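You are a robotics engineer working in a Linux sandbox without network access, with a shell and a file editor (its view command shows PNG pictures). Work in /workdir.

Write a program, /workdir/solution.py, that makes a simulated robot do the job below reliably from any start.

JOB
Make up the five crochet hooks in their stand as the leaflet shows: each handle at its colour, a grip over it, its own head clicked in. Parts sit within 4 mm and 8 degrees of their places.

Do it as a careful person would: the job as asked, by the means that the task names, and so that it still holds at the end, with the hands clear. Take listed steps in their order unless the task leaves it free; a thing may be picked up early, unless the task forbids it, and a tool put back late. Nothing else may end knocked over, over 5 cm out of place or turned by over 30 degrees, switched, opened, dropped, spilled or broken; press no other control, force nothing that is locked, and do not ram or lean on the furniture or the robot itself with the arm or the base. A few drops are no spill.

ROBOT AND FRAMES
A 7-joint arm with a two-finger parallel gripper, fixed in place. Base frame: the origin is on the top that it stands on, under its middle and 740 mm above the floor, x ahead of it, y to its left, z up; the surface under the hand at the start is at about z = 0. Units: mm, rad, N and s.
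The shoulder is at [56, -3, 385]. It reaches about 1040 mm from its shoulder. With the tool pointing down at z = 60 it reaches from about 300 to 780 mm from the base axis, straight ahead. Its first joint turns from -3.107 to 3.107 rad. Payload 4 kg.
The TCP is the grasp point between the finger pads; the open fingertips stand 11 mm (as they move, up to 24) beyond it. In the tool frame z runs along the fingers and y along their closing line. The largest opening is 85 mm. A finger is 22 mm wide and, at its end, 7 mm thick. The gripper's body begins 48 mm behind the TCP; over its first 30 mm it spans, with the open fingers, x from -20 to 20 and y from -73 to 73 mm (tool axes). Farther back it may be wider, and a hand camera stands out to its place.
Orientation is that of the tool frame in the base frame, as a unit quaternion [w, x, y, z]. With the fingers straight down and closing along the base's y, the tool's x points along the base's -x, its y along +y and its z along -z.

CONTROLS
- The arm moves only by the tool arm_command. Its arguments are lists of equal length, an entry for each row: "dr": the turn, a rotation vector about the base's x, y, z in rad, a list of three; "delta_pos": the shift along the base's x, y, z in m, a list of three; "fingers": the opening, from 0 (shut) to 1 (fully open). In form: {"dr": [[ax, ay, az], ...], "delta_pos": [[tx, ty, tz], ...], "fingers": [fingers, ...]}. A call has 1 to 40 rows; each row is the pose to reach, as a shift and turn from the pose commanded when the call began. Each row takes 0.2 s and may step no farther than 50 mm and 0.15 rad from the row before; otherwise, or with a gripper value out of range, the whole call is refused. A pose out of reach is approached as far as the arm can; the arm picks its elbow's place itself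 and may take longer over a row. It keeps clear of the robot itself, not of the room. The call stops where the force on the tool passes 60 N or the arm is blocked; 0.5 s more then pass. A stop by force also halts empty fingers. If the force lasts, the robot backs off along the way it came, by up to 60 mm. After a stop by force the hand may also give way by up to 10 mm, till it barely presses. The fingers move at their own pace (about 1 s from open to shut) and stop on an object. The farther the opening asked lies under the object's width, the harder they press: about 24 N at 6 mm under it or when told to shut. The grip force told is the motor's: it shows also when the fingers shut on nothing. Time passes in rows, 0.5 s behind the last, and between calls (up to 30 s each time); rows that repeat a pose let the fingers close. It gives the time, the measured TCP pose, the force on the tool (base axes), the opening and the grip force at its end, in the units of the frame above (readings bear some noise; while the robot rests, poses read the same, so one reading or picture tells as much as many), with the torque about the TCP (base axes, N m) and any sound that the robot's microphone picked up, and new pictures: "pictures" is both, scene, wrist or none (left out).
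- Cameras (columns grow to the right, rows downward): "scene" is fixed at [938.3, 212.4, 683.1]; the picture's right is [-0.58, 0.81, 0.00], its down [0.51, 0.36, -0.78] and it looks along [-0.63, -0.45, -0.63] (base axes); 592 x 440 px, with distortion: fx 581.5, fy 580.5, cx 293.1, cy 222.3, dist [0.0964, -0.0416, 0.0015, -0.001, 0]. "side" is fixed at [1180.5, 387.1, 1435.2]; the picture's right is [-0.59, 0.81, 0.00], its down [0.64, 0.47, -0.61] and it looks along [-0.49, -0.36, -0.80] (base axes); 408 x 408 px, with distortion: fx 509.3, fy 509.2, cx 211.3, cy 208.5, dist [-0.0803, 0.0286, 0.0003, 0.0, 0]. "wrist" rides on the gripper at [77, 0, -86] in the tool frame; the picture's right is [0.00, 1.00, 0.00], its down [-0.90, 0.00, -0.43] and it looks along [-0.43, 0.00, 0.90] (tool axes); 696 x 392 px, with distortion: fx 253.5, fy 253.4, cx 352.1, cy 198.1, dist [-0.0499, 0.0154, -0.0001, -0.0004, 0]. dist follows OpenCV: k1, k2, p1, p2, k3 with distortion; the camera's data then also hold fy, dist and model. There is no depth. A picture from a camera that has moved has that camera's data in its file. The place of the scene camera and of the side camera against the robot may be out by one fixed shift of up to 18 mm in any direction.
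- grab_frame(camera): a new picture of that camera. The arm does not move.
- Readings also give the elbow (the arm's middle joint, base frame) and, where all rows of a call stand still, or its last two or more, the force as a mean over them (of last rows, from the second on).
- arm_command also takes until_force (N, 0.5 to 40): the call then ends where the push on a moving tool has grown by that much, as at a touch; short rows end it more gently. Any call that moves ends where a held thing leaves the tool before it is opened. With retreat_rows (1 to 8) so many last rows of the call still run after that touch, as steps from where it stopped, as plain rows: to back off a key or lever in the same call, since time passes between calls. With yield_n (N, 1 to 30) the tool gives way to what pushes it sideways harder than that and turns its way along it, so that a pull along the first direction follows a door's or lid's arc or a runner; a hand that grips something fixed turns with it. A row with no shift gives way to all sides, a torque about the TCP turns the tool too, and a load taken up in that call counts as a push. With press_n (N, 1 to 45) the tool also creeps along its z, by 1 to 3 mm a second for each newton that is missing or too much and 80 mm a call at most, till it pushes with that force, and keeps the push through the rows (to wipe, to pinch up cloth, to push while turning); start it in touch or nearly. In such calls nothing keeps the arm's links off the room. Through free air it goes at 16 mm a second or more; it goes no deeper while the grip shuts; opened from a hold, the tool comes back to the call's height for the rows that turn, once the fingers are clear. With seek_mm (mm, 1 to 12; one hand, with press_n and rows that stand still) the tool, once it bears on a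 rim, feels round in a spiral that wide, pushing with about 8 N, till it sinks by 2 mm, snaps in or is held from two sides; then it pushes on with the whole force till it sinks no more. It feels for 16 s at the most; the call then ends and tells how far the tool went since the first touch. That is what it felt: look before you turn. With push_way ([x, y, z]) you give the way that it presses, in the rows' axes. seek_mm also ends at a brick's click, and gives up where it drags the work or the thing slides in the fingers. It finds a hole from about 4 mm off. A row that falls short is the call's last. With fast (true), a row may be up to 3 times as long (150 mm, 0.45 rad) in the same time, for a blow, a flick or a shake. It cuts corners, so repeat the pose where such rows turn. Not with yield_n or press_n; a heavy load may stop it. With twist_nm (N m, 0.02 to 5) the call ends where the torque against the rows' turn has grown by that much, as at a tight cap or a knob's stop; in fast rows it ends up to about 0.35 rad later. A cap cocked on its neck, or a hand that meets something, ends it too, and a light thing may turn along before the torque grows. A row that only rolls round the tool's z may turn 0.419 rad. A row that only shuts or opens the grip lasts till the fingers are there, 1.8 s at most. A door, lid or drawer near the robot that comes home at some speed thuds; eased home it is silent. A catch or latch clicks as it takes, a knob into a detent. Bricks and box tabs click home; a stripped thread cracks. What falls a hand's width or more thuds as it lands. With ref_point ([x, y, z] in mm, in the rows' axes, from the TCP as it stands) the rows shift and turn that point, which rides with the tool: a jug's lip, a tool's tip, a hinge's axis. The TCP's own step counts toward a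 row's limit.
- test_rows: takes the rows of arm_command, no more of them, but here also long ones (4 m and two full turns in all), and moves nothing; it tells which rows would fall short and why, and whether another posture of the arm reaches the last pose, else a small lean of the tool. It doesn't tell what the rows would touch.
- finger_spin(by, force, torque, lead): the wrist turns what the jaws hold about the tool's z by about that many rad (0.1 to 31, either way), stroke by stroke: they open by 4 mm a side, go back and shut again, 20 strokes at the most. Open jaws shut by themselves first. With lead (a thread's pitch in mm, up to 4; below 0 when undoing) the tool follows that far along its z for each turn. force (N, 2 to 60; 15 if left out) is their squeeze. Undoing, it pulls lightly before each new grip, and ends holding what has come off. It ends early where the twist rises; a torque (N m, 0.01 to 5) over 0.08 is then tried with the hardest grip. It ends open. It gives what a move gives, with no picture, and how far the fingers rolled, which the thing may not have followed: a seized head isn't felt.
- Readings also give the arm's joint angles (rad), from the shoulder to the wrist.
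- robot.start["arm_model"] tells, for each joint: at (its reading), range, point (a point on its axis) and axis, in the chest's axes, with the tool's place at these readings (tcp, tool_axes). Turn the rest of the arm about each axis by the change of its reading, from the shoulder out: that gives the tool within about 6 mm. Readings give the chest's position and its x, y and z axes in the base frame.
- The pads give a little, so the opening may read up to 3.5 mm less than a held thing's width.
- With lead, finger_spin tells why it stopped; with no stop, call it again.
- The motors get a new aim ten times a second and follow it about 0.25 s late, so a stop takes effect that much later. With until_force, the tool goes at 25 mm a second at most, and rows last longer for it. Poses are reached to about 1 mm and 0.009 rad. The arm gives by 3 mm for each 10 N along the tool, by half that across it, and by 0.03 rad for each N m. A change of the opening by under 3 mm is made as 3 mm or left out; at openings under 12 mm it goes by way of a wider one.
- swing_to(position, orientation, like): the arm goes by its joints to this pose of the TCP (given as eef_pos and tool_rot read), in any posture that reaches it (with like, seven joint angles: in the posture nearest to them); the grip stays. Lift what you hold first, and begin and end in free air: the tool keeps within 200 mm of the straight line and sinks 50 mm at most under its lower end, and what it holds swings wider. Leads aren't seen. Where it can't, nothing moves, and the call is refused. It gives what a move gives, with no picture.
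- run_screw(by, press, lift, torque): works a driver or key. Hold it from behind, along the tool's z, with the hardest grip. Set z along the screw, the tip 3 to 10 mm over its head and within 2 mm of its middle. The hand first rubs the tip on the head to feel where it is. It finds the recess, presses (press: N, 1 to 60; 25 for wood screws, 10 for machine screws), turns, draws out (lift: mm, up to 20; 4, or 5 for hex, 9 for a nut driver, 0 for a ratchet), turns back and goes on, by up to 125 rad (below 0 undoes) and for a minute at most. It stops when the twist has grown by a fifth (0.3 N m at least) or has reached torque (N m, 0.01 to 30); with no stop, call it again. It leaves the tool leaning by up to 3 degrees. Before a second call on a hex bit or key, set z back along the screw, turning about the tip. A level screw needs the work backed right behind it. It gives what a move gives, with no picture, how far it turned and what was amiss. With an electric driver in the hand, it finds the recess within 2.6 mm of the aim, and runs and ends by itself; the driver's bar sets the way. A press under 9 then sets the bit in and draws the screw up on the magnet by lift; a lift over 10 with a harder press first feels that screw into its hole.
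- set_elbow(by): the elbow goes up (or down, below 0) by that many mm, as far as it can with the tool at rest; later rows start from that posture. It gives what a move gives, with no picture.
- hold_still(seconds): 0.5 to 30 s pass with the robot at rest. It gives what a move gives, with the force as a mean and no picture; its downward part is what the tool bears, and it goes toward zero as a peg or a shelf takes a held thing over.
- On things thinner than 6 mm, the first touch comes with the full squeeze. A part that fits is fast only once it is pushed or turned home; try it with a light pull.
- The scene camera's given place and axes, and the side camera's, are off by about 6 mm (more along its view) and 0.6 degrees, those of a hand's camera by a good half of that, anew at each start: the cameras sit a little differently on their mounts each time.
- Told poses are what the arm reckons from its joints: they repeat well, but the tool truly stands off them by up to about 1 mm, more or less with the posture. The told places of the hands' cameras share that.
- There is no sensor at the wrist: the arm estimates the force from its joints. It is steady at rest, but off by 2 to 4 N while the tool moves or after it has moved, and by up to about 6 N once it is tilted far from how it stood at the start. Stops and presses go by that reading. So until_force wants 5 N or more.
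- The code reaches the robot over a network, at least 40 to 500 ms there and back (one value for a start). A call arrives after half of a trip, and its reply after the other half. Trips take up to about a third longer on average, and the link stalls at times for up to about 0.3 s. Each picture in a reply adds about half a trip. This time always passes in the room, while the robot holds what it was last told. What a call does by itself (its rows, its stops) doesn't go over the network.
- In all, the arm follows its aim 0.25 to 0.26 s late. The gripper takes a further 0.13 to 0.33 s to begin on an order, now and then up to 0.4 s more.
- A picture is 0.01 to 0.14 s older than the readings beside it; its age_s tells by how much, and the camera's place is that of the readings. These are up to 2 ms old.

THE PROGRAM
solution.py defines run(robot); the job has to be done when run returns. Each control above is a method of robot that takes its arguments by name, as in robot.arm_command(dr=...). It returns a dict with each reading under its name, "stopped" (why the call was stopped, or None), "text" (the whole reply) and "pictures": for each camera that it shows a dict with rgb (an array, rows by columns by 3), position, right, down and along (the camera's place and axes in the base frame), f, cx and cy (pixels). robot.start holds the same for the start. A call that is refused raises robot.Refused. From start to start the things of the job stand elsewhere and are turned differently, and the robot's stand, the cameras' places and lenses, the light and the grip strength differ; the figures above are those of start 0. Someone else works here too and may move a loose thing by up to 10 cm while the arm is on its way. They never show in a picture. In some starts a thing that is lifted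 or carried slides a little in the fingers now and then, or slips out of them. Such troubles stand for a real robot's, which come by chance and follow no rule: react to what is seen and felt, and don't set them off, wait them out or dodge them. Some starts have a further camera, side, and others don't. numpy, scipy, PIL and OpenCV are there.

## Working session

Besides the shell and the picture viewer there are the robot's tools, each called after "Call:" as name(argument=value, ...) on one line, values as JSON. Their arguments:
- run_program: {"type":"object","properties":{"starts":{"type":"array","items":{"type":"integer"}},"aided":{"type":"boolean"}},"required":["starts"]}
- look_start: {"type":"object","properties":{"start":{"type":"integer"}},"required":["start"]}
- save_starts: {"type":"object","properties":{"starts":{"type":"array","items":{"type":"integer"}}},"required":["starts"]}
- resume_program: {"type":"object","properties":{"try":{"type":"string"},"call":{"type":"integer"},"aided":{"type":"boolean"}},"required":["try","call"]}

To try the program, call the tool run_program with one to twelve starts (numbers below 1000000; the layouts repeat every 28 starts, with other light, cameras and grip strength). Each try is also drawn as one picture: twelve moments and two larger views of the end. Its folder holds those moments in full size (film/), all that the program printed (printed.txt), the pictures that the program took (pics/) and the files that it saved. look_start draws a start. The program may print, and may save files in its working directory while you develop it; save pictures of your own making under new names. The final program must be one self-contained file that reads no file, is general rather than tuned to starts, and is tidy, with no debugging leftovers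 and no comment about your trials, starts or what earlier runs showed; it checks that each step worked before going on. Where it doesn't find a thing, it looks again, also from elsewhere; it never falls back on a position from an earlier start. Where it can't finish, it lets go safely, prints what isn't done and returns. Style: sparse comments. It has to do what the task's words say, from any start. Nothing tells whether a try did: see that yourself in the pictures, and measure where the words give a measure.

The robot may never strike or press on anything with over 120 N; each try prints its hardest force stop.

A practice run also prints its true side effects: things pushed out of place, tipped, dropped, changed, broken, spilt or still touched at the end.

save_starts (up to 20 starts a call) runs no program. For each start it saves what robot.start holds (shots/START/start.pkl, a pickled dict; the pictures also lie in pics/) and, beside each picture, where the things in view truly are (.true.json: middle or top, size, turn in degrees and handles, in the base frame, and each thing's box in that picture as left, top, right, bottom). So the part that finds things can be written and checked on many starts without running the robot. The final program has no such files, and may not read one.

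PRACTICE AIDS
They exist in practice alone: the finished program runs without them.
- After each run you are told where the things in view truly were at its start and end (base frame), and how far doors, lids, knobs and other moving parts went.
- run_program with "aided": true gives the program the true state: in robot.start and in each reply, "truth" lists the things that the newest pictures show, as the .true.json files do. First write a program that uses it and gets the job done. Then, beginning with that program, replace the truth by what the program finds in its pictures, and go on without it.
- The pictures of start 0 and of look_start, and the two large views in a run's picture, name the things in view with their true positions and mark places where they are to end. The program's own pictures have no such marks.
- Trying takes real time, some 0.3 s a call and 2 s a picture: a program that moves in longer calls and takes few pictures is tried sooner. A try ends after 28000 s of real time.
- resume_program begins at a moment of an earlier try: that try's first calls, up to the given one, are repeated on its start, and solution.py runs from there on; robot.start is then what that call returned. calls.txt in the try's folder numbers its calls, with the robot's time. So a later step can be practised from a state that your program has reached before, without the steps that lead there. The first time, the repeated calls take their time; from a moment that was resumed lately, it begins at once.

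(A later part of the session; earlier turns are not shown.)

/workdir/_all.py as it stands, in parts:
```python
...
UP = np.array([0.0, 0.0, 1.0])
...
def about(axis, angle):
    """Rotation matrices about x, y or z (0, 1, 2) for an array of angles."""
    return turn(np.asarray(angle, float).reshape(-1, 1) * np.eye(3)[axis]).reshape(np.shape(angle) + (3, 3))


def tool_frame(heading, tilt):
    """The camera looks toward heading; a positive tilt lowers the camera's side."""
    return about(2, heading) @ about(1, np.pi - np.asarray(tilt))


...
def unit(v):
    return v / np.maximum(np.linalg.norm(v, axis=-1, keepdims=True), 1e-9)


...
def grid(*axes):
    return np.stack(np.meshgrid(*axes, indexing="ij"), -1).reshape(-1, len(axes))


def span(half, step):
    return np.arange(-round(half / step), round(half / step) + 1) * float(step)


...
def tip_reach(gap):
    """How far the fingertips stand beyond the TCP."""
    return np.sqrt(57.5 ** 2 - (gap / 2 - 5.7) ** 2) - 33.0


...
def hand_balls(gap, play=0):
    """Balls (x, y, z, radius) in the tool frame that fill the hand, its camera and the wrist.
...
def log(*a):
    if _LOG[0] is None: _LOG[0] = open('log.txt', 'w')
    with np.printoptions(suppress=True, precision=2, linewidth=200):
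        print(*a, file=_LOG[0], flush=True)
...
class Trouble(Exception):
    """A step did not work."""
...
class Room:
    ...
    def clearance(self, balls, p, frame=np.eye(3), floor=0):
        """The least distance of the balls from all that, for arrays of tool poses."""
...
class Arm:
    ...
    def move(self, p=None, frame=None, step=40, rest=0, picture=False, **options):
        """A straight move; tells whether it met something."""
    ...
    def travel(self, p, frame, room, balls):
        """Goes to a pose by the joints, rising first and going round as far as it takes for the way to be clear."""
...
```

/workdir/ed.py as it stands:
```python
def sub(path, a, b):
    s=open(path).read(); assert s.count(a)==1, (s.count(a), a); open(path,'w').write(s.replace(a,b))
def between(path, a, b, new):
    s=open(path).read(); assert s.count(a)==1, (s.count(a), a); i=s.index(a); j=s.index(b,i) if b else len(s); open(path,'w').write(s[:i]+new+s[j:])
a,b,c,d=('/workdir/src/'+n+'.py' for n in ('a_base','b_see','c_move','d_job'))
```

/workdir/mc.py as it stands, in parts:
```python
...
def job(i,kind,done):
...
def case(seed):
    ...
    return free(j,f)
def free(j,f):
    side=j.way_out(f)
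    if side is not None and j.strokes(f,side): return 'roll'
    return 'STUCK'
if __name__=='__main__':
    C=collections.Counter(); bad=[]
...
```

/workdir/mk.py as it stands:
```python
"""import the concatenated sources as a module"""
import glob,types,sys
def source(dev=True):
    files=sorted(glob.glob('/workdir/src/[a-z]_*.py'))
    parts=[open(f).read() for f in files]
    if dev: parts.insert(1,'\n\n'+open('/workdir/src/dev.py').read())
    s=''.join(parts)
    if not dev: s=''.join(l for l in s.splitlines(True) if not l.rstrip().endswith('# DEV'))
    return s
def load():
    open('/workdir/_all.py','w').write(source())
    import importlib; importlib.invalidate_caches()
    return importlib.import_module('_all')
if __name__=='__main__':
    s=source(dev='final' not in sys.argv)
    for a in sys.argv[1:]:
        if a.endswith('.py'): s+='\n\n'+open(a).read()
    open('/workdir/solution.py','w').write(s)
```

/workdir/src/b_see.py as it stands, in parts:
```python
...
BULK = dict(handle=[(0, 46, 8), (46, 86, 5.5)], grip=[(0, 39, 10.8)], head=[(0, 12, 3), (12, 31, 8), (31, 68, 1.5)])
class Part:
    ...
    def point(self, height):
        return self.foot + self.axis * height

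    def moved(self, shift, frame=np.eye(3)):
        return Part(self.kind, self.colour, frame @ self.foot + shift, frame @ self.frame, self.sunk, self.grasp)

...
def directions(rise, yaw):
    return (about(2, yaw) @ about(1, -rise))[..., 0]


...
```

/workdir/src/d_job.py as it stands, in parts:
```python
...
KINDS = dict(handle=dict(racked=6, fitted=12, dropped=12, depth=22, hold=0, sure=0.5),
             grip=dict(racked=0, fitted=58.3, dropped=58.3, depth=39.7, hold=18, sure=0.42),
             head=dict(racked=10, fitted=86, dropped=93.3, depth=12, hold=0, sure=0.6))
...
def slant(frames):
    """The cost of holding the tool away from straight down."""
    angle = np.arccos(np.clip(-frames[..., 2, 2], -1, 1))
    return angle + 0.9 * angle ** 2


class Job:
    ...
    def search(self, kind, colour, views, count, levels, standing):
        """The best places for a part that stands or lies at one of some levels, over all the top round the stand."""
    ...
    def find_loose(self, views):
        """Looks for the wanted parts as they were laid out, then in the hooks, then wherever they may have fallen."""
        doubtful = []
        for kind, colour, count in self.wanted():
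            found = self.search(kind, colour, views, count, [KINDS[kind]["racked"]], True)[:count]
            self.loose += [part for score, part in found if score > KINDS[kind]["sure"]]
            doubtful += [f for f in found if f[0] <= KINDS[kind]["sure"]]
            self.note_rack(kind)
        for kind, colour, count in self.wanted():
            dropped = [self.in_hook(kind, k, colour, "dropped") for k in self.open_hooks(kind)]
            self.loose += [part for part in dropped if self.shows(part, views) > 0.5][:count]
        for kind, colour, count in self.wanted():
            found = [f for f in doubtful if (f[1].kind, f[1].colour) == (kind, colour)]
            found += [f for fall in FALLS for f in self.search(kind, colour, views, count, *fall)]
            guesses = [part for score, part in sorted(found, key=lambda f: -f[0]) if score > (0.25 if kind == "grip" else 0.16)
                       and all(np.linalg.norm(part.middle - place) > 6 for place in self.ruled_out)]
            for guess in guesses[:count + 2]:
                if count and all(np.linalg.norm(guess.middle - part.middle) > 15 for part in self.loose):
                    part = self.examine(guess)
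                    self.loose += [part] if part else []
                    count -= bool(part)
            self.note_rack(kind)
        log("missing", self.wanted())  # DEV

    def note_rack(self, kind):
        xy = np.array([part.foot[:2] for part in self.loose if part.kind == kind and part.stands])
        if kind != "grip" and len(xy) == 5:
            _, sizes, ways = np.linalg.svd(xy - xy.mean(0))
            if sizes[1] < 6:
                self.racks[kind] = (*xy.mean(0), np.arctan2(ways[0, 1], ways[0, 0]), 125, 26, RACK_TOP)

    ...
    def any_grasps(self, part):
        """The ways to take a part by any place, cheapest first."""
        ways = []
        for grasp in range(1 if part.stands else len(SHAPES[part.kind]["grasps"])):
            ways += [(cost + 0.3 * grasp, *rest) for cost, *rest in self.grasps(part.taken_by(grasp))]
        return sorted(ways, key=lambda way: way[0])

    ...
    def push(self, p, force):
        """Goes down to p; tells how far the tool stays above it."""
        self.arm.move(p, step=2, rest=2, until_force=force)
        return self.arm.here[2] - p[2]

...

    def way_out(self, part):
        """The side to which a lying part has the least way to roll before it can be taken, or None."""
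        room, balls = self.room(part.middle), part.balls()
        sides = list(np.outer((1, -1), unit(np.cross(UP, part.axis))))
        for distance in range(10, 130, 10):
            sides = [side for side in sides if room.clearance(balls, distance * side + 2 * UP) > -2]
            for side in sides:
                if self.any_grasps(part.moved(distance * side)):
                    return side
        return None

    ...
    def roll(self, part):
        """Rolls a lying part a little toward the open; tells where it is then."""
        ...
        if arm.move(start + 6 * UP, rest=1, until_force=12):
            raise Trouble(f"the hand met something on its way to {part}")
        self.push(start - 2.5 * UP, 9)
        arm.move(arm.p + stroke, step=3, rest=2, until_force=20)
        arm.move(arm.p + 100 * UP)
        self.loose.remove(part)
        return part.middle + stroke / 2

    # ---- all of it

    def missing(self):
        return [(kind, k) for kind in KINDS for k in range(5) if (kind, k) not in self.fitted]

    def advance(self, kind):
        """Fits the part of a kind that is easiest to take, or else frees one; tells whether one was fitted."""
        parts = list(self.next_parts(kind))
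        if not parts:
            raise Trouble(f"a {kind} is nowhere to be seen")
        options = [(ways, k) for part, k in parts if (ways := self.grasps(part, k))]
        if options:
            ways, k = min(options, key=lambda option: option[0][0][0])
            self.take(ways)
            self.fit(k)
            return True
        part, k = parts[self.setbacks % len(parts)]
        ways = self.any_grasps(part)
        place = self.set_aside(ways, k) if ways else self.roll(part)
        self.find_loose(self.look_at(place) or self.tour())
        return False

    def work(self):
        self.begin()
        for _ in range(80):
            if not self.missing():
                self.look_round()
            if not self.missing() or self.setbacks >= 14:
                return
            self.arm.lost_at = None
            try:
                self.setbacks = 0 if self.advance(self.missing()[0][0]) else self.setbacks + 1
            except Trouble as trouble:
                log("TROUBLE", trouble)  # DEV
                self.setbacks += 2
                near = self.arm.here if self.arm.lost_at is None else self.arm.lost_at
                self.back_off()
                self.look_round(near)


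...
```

```bash
cd /workdir; cat > /tmp/e1.py <<'EOF'
from ed import *
between(d,'    def way_out(self, part):','    # ---- all of it','''    def ways_out(self, part):
        """The ways along and across a lying part, each with how far it has to go to be taken; the nearest first."""
        room, balls = self.room(part.middle), part.balls()
        ways = dict(enumerate(directions(0, np.arctan2(part.axis[1], part.axis[0]) + np.arange(4) * np.pi / 2)))
        for distance in range(10, 200, 10):
            for n, way in list(ways.items()):
                if room.clearance(balls, distance * way + 2 * UP) < -2:
                    del ways[n]
                elif self.any_grasps(part.moved(distance * way)):
                    yield ways.pop(n), distance

    @staticmethod
    def shoves(part, way, distance):
        """Strokes of the shut fingertips that push a part from behind, as their starts, tool frames and shifts."""
        heading, tilt, aside = grid(np.arctan2(way[1], way[0]) + np.arange(4) * np.pi / 2, span(0.84, 0.14), span(7, 3.5)).T
        frames, side = tool_frame(heading, tilt), np.cross(UP, way)
        along = abs(way @ part.axis) > 0.5
        rear = min((part.point(h) - part.middle) @ way for h in (0, BULK[part.kind][-1][1])) if along else -part.radius
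        facing = way @ frames
        back = abs(facing) @ (11, 7.5, 0) + 4 + 2 * part.radius * np.maximum(-facing[:, 2], 0) / np.cos(tilt)
        tips = np.c_[rear - back, aside, 3.5 - part.radius + 11 * abs(np.sin(tilt))] @ np.array([way, side, UP])
        return part.middle + tips - tip_reach(0) * frames[..., 2], frames, np.tile(min(distance + 14, 70) * way, (len(tilt), 1))

    @staticmethod
    def rolls(part, way):
        """The like, for strokes that press on a part and roll it."""
        heading, tilt, lead = grid(np.arctan2(way[1], way[0]) + np.array([0, np.pi]), span(0.42, 0.07), range(-7, 9, 3)).T
        frames = tool_frame(heading, tilt)
        down = frames[..., 2]
        ahead = unit(way - (down @ way)[:, None] * down)
        starts = part.point(20) - (part.radius + tip_reach(0)) * down - lead[:, None] * ahead
        return starts - 2.5 * UP, frames, (lead[:, None] + 10) * (way + ahead)

    def stroke(self, part):
        """The best stroke that brings a lying part nearer to the open, or None."""
        room, balls, options = self.room(part.middle), hand_balls(0), []
        for way, distance in self.ways_out(part):
            for starts, frames, shifts in [self.shoves(part, way, distance), self.rolls(part, way)][:1 + (abs(way @ part.axis) < 0.5)]:
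                cost = np.max([self.cost(starts + share * shifts, frames, balls, room, (0, 60)) for share in np.linspace(0, 1, 5)], 0)
                cost += slant(frames) + 0.5 * distance / np.linalg.norm(shifts, axis=1) + 0.03 * distance
                options += [(cost[n], starts[n], frames[n], shifts[n]) for n in [cost.argmin()] if np.isfinite(cost[n])]
        return min(options, key=lambda option: option[0])[1:] if options else None

    def nudge(self, part):
        """Moves a lying part toward the open; tells about where it is then."""
        arm, stroke = self.arm, None if part.stands else self.stroke(part)
        log("ROLL", part, part.middle, part.axis, stroke and (stroke[0], stroke[2], np.degrees(np.arcsin(stroke[1][2, 0]))))  # DEV
        if stroke is None:
            raise Trouble(f"{part} can't be got at")
        start, frame, shift = stroke
        arm.opening = 0
        arm.travel(start + 100 * UP, frame, self.room(), self.balls(0))
        if arm.move(start + 9 * UP, rest=1, until_force=12):
            raise Trouble(f"the hand met something on its way to {part}")
        self.push(start, 9)
        arm.move(arm.p + shift, step=3, rest=2, until_force=14)
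        arm.move(arm.p + 100 * UP)
        self.loose.remove(part)
        return part.middle + shift / 2

''')
sub(d,'else self.roll(part)','else self.nudge(part)')
sub(d,'''            found = self.search(kind, colour, views, count, [KINDS[kind]["racked"]], True)[:count]
            self.loose += [part for score, part in found if score > KINDS[kind]["sure"]]
            doubtful += [f for f in found if f[0] <= KINDS[kind]["sure"]]
''','''            for score, part in self.search(kind, colour, views, count, [KINDS[kind]["racked"]], True)[:count]:
                if score > KINDS[kind]["sure"] and self.may_be_racked(part):
                    self.loose.append(part)
                else:
                    doubtful.append((score, part))
''')
sub(d,'''    def note_rack(self, kind):
''','''    def may_be_racked(self, part):
        if part.kind not in self.racks:
            return True
        x, y, yaw, *half, _ = self.racks[part.kind]
        return (abs((part.foot - (x, y, 0)) @ about(2, yaw))[:2] < np.subtract(half, 14)).all()

    def note_rack(self, kind):
''')
sub(d,'range(80)','range(120)'); sub(d,'self.setbacks >= 14','self.setbacks >= 24'); sub(d,'self.setbacks += 2','self.setbacks += 3')
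between('/workdir/mc.py','def free(j,f):',"if __name__","""def free(j,f):
    s=j.stroke(f)
    return 'STUCK' if s is None else 'roll' if abs(np.linalg.norm(s[2])%10-4)>1e-6 and abs(np.linalg.norm(s[2])-70)>1e-6 else 'shove'
""")
EOF
python3 /tmp/e1.py; export OMP_NUM_THREADS=1 OPENBLAS_NUM_THREADS=1; cat > t18.py <<'EOF'
import numpy as np,gu,time,mc,glob
A=gu.A; np.set_printoptions(suppress=True,precision=1,linewidth=200)
def rep(tag,j,p):
    t=time.time(); s=j.stroke(p); print(tag,p,p.middle,p.axis,'ways',[(w[:2],d) for w,d in j.ways_out(p)],s and (s[0]-p.middle,s[2],s[1][:,2]),'%.0fs'%((time.time()-t)/2))
for f in sorted(glob.glob('runs/026*/giveup*.pkl')):
    j=gu.job(f); kind=f.split('_')[-1][:-5]
    for p in j.loose:
        if p.kind==kind and not p.stands: rep(f[9:],j,p)
for s in (152,165,213,241,286,342):
    j,f,k,z,i=mc.case(s); rep(s,j,f)
EOF
python3 t18.py | sed 's/array//g'
```

```text
start15/giveup_handle0.pkl the green handle [ 218.5 -197.7    8. ] [ 0.8 -0.5 -0. ] ways [(([0.5, 0.8]), 20), (([ 0.8, -0.5]), 70)] (([-29.3,  13.7,  30.2]), ([3.2, 4.9, 1. ]), ([ 0.2,  0.3, -0.9])) 9s
start15/giveup_head2.pkl the blue head [-174.   -82.2    7.8] [-0.9 -0.5  0. ] ways [(([ 0.5, -0.9]), 40), (([0.9, 0.5]), 60)] None 7s
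start27/giveup_grip3.pkl a grip [ 366.4 -367.7   10.7] [ 0.9  0.3 -0. ] ways [(([ 0.3, -0.9]), 40), (([-0.9, -0.3]), 50), (([0.9, 0.3]), 180)] (([-0.2,  2.1, 32.4]), ([  7.7, -22.7,   0. ]), ([ 0., -0., -1.])) 22s
start27/giveup_handle4.pkl the yellow handle [ 393.1 -238.9    8. ] [ 1.   0.2 -0. ] ways [(([-1. , -0.2]), 80), (([1. , 0.2]), 100)] (([43.5, 13.5, 21. ]), ([-68.3, -15.4,   0. ]), ([-0. ,  0.1, -1. ])) 29s
152 the red handle [ 241.9 -458.6    8.2] [-0.9  0.3  0. ] ways [] None 10s
165 a grip [ 566.2 -367.8   10.9] [ 1. -0.  0.] ways [(([ 1., -0.]), 20)] (([-30.9,   4.1,  17. ]), ([34. , -0.6,  0. ]), ([-0., -0., -1.])) 15s
213 a grip [ 469.7 -466.2   10.9] [-1. -0.  0.] ways [(([1., 0.]), 160)] (([-31.4,   8.7,  19.1]), ([69.9,  3.3,  0. ]), ([ 0. , -0.3, -1. ])) 24s
241 the blue handle [ 439.4 -229.     8.2] [-1.   0.1  0. ] ways [(([-1. ,  0.1]), 50)] (([64.4,  0.7, 21. ]), ([-63.3,   9.6,   0. ]), ([-0. , -0.1, -1. ])) 11s
286 a grip [ 439.  -226.3   10.9] [1.  0.3 0. ] ways [(([-1. , -0.3]), 40)] (([33.5, -4.8, 19.1]), ([-52. , -14.6,   0. ]), ([-0.1,  0.3, -1. ])) 8s
342 a grip [ 155.1 -679.8   10.9] [ 0.6 -0.8  0. ] ways [(([ 0.6, -0.8]), 20), (([-0.6,  0.8]), 160)] (([-24.8,  19.9,  17. ]), ([ 21.2, -26.6,   0. ]), ([-0., -0., -1.])) 13s
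```

```bash
cd /workdir && wc -l src/*.py && cat src/a_base.py
```

```text
  283 src/a_base.py
  481 src/b_see.py
  184 src/c_move.py
  759 src/d_job.py
   31 src/dev.py
 1738 total
"""Makes up five crochet hooks in their stand: handles, then grips, then heads."""
import copy
import itertools

import cv2
import numpy as np
from scipy.ndimage import maximum_filter1d, uniform_filter1d
from scipy.optimize import least_squares
from scipy.spatial import ConvexHull
from scipy.spatial.transform import Rotation

# Lengths are in mm and angles in rad. Colours are in the order of the stand's labels.
COLOURS = ("green", "red", "blue", "purple", "yellow")
UP = np.array([0.0, 0.0, 1.0])


def turn(vector):
    return Rotation.from_rotvec(vector).as_matrix()


def about(axis, angle):
    """Rotation matrices about x, y or z (0, 1, 2) for an array of angles."""
    return turn(np.asarray(angle, float).reshape(-1, 1) * np.eye(3)[axis]).reshape(np.shape(angle) + (3, 3))


def tool_frame(heading, tilt):
    """The camera looks toward heading; a positive tilt lowers the camera's side."""
    return about(2, heading) @ about(1, np.pi - np.asarray(tilt))


def wrap(angle):
    return (angle + np.pi) % (2 * np.pi) - np.pi


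def at(xy, z):
    return np.array([xy[0], xy[1], z], float)


def level_distance(a, b):
    return np.hypot(a[0] - b[0], a[1] - b[1])


def unit(v):
    return v / np.maximum(np.linalg.norm(v, axis=-1, keepdims=True), 1e-9)


def ramp(value, low, high):
    return np.clip((value - low) / (high - low), 0, 1)


def grid(*axes):
    return np.stack(np.meshgrid(*axes, indexing="ij"), -1).reshape(-1, len(axes))


def span(half, step):
    return np.arange(-round(half / step), round(half / step) + 1) * float(step)


def carry(pose, points):
    """Points of a thing's own frame in the base frame, for a pose (x, y, yaw) or an array of them."""
    pose = np.asarray(pose, float)
    return np.asarray(points, float) @ about(2, -pose[..., 2]) + (pose * (1, 1, 0))[..., None, :]


def block(x, y, yaw, half_u, half_v, top):
    return carry((x, y, yaw), grid([-half_u, half_u], [-half_v, half_v], [0, top]))


# ---------------------------------------------------------------- the hand

CAMERA_AT = np.array([76.8, 0.0, -86.6])
CAMERA_AXES = np.array([[0, 1, 0], [-0.9028, 0, -0.4301], [-0.4301, 0, 0.9028]])


def tip_reach(gap):
    """How far the fingertips stand beyond the TCP."""
    return np.sqrt(57.5 ** 2 - (gap / 2 - 5.7) ** 2) - 33.0


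def finger_links(gap):
    """Each link of a finger: its ends in the tool's y and z, its radius and its half width."""
    h, e = gap / 2, tip_reach(gap)
    drive = 0.68 - 0.8 * gap / 85
    inner, outer = (h + 7.5, e - 44.5), (h + 25.5, e - 51)
    knuckle = (30.6 + 31.7 * np.cos(drive), -83.5 + 31.7 * np.sin(drive))
    return [((h + 4, e - 4), (h + 4, e - 34), 4, 11), ((h + 9, e - 22), (h + 10, e - 40), 5.5, 8),
            (inner, outer, 6.5, 13.5), ((13.2, -77.5), inner, 6.5, 19.5),
            (outer, knuckle, 6.5, 13.5), (knuckle, (30.6, -83.5), 7, 13.5)]


def hand_solids(gap):
    """The parts of the hand that its own camera sees, each as the corners of a convex solid."""
    ring = np.exp(1j * np.pi / 4 * (np.arange(8) + 0.5)) * 1.06
    solids = [np.array(list(itertools.product((-20, 20), (-22, 22), (-80, -62))), float),
              np.array([(40 * c.real, 40 * c.imag, z) for c in ring for z in (-76, -100)])]
    for side in (-1, 1):
        h, e = gap / 2, tip_reach(gap)
        solids.append(np.array(list(itertools.product((-11, 11), (side * h, side * (h + 7.5)), (e, e - 38)))))
        for a, b, r, w in finger_links(gap)[1:]:
            solids.append(np.array([(x, side * (y + r * c.real), z + r * c.imag)
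                                    for y, z in (a, b) for c in ring for x in (-w, w)]))
    return solids


def hand_balls(gap, play=0):
    """Balls (x, y, z, radius) in the tool frame that fill the hand, its camera and the wrist.

    With play, they fill the fingers' way as these open that much farther.
    """
    balls = []
    for opening in np.linspace(gap, gap + play, int(np.ceil(play / 18)) + 1):
        links = finger_links(opening)
        links[0] = (np.subtract(links[0][0], (0, 6)),) + links[0][1:]  # the grasp itself keeps the very tips clear
        for (a, b, r, w), side in itertools.product(links, (-1, 1)):
            count = int(np.hypot(*np.subtract(a, b)) / (1.5 * r)) + 2
            for (y, z), x in itertools.product(np.linspace(a, b, count), np.linspace(r - w, w - r, 2 + (w > 2 * r))):
                balls.append((x, side * y, z, r))
    balls += [(x, y, -68, 12) for x in (-9, 9) for y in (-15, 0, 15)]
    balls += [(0, 0, z, 42) for z in (-105, -130)] + [(0, 0, z, 50) for z in range(-165, -330, -35)]
    balls += [(82 + 0.9 * s, y, -96 + 0.43 * s, 18) for s in (-7, 7) for y in (-7, 7)]
    balls += [(55, 0, -115, 18), (-42, 0, -122, 26)] + [(60, y, -168, 26) for y in (-25, 25)]
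    return np.array(balls, float)


# ---------------------------------------------------------------- the arm

class Kinematics:
    def __init__(self, start):
        model, chest = start["arm_model"], np.array(start["chest position"])
        self.rest, self.limits = np.array(model["at"]), np.array(model["range"])
        self.points, self.axes = np.array(model["point"]) + chest, unit(np.array(model["axis"]))
        self.tcp, self.frame = np.array(model["tcp"]) + chest, np.array(model["tool_axes"]).T
        self.shoulder = at(self.points[0], self.points[1][2])
        self.upper, self.fore, self.hand = (np.linalg.norm(a - b) for a, b in (
            self.points[[1, 3]], self.points[[3, 5]], (self.points[5], self.tcp)))

    def bearing(self, p):
        return np.arctan2(p[1] - self.shoulder[1], p[0] - self.shoulder[0])

    def forward(self, q):
        """The TCP's place and the tool's frame, for joint angles or an array of them."""
        p, frame = self.tcp[:, None], self.frame
        for point, axis, angle in list(zip(self.points[..., None], self.axes, (q - self.rest).T))[::-1]:
            step = turn(np.multiply.outer(angle, axis))
            p, frame = point + step @ (p - point), step @ frame
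        return p[..., 0], frame

    def inverse(self, p, frame, flip=False):
        """Joint angles with the elbow up, and their least margin to a limit, for arrays of poses."""
        wrist = p - self.hand * frame[..., 2] - self.shoulder
        r, d = np.hypot(wrist[..., 0], wrist[..., 1]), np.linalg.norm(wrist, axis=-1)
        a, b = self.upper, self.fore
        q1 = np.arctan2(wrist[..., 1], wrist[..., 0])
        q2 = np.arctan2(r, wrist[..., 2]) - np.arccos(np.clip((a * a + d * d - b * b) / (2 * a * d), -1, 1))
        q4 = np.arccos(np.clip((d * d - a * a - b * b) / (2 * a * b), -1, 1))
        m = np.swapaxes(about(2, q1) @ about(1, q2 + q4), -1, -2) @ frame @ about(2, np.pi)
        q5, q6 = -np.arctan2(m[..., 1, 2], m[..., 0, 2]), np.arccos(np.clip(m[..., 2, 2], -1, 1))
        q7 = -np.arctan2(m[..., 2, 1], -m[..., 2, 0])
        if flip:
            q5, q6, q7 = wrap(q5 + np.pi), -q6, wrap(q7 + np.pi)
        q = np.stack([q1, q2, 0 * q1, q4, q5, q6, q7], -1)
        margin = np.minimum(q - self.limits[:, 0], self.limits[:, 1] - q).min(-1)
        return q, np.minimum(margin, q4 - 0.22)


# ---------------------------------------------------------------- pictures

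HUES = dict(green=(82, 125), red=(-12, 12), blue=(213, 237), purple=(253, 300), yellow=(31, 55), wood=(21, 45))


def sample(image, pixels, outside=0.0):
    flat = np.asarray(pixels, np.float32).reshape(-1, 2)
    padded = np.resize(flat, (len(flat) // 1024 + 1, 1024, 2)) if len(flat) else np.zeros((1, 1, 2), np.float32)
    values = cv2.remap(image, padded, None, cv2.INTER_LINEAR, borderValue=(outside,) * 3)
    return values.reshape((-1,) + image.shape[2:])[:len(flat)].reshape(pixels.shape[:-1] + image.shape[2:])


class View:
    """A picture with its camera. fix corrects the camera's told place (mm) and axes (rad)."""

    def __init__(self, picture, fix=np.zeros(6), gap=None):
        self.rgb = np.asarray(picture["rgb"], np.float32)
        self.light = (self.rgb / 255) ** 2.2
        u, _, vt = np.linalg.svd(np.array([picture[k] for k in ("right", "down", "along")], float))
        self.told_axes, self.told_place = u @ vt, np.array(picture["position"], float)
        self.focal = np.array([picture["f"], picture.get("fy", picture["f"])])
        self.centre = np.array([picture["cx"], picture["cy"]])
        self.dist = np.array(picture.get("dist", np.zeros(5)), float)
        self.gap, self.cache = gap, {}
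        self.refit(fix)

    def refit(self, fix):
        self.axes = turn(fix[3:]) @ self.told_axes
        self.place = self.told_place + fix[:3] @ self.told_axes
        self.cache.pop("hand", None)
        return self

    def project(self, points):
        local = (points - self.place) @ self.axes.T
        depth = np.maximum(local[..., 2], 1.0)
        x, y = local[..., 0] / depth, local[..., 1] / depth
        r2 = np.minimum(x * x + y * y, 1.5 * np.sum((self.centre / self.focal) ** 2))
        k1, k2, p1, p2, k3 = self.dist
        scale = 1 + r2 * (k1 + r2 * (k2 + r2 * k3))
        bent = np.stack([x * scale + 2 * p1 * x * y + p2 * (r2 + 2 * x * x),
                         y * scale + 2 * p2 * x * y + p1 * (r2 + 2 * y * y)], -1)
        return bent * self.focal + self.centre

    def on_plane(self, pixels, z):
        matrix = np.array([[self.focal[0], 0, self.centre[0]], [0, self.focal[1], self.centre[1]], [0, 0, 1]])
        flat = cv2.undistortPoints(np.array(pixels, float).reshape(-1, 1, 2), matrix, self.dist)[:, 0]
        rays = np.c_[flat, np.ones(len(flat))] @ self.axes
        return self.place + rays * (z - self.place[2]) / np.minimum(rays[:, 2:], -1e-3)

    def tool(self):
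        """The tool's pose, from the told pose of the camera that rides on it."""
        frame = self.told_axes.T @ CAMERA_AXES
        return self.told_place - frame @ CAMERA_AT, frame

    def imagined(self, p, frame, fix, gap):
        """The hand's camera as it would stand at another pose of the tool."""
        view = copy.copy(self)
        view.told_axes, view.told_place, view.cache, view.gap = CAMERA_AXES @ frame.T, p + frame @ CAMERA_AT, {}, gap
        return view.refit(fix)

    def paint(self, mask, points, grow=0):
        points = points[(points - self.place) @ self.axes[2] > 5]
        if len(points) < 3:
            return
        outline = cv2.convexHull(np.clip(self.project(points) * 16, -3e4, 3e4).astype(np.int32))
        cv2.fillConvexPoly(mask, outline, 1, shift=4)
        if grow:
            cv2.polylines(mask, [outline], True, 1, 2 * grow, shift=4)

    def may_hide(self, solid, point):
        """Whether a convex solid stands before a point rather than behind it."""
        planes = ConvexHull(solid).equations
        return planes[np.argmax(planes @ np.r_[point, 1])] @ np.r_[self.place, 1] < 0

    def masked(self, solids, grow):
        mask = np.zeros(self.rgb.shape[:2], np.float32)
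        for solid in solids:
            self.paint(mask, solid, grow)
        return mask

    def hand_mask(self):
        if "hand" not in self.cache:
            tcp, frame = self.tool()
            self.cache["hand"] = self.masked([] if self.gap is None else [
                solid @ frame.T + tcp for solid in hand_solids(self.gap)], 2)
        return self.cache["hand"]

    def colours(self):
        """Hue, saturation and brightness, all against the grey of the top."""
        if "hsv" not in self.cache:
            rgb = cv2.GaussianBlur(self.rgb, (0, 0), 0.6)
            some = rgb[::4, ::4].reshape(-1, 3)
            grey = some[(some.min(1) > np.maximum(70, 0.78 * some.max(1))) & (some.max(1) < 252)]
            grey = np.vstack([grey, np.full(3, 180, np.float32)])
            r, g, b = cv2.split(rgb / np.median(grey / grey.mean(1, keepdims=True), 0))
            high, low = np.maximum(np.maximum(r, g), b), np.minimum(np.minimum(r, g), b)
            hue = np.degrees(np.arctan2(1.732 * (g - b), 2 * r - g - b))
            self.cache["hsv"] = hue, (high - low) / (high + 10), (high + 4) / np.median(grey)
        return self.cache["hsv"]

    def tint(self, name):
        """How well each pixel fits a colour, from 0 to 1."""
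        if name not in self.cache:
            hue, saturation, brightness = self.colours()
            if name == "black":
                fit = ramp(np.log(brightness), np.log(0.52), np.log(0.24)) * ramp(saturation, 0.38, 0.22)
            elif name == "deep":
                fit = ramp(np.log(brightness), np.log(0.6), np.log(0.06))
            elif name == "ink":
                fit = ramp(saturation, 0.13, 0.3)
            else:
                low, high = HUES[name]
                fit = ramp(abs((hue - (low + high) / 2 + 180) % 360 - 180) - (high - low) / 2, 12, 0)
                fit *= ramp(saturation, *((0.52, 0.68) if name == "yellow" else (0.14, 0.36)))
                if name == "wood":
                    fit *= ramp(saturation, 0.72, 0.6)
            self.cache[name] = fit.astype(np.float32)
        return self.cache[name]
```

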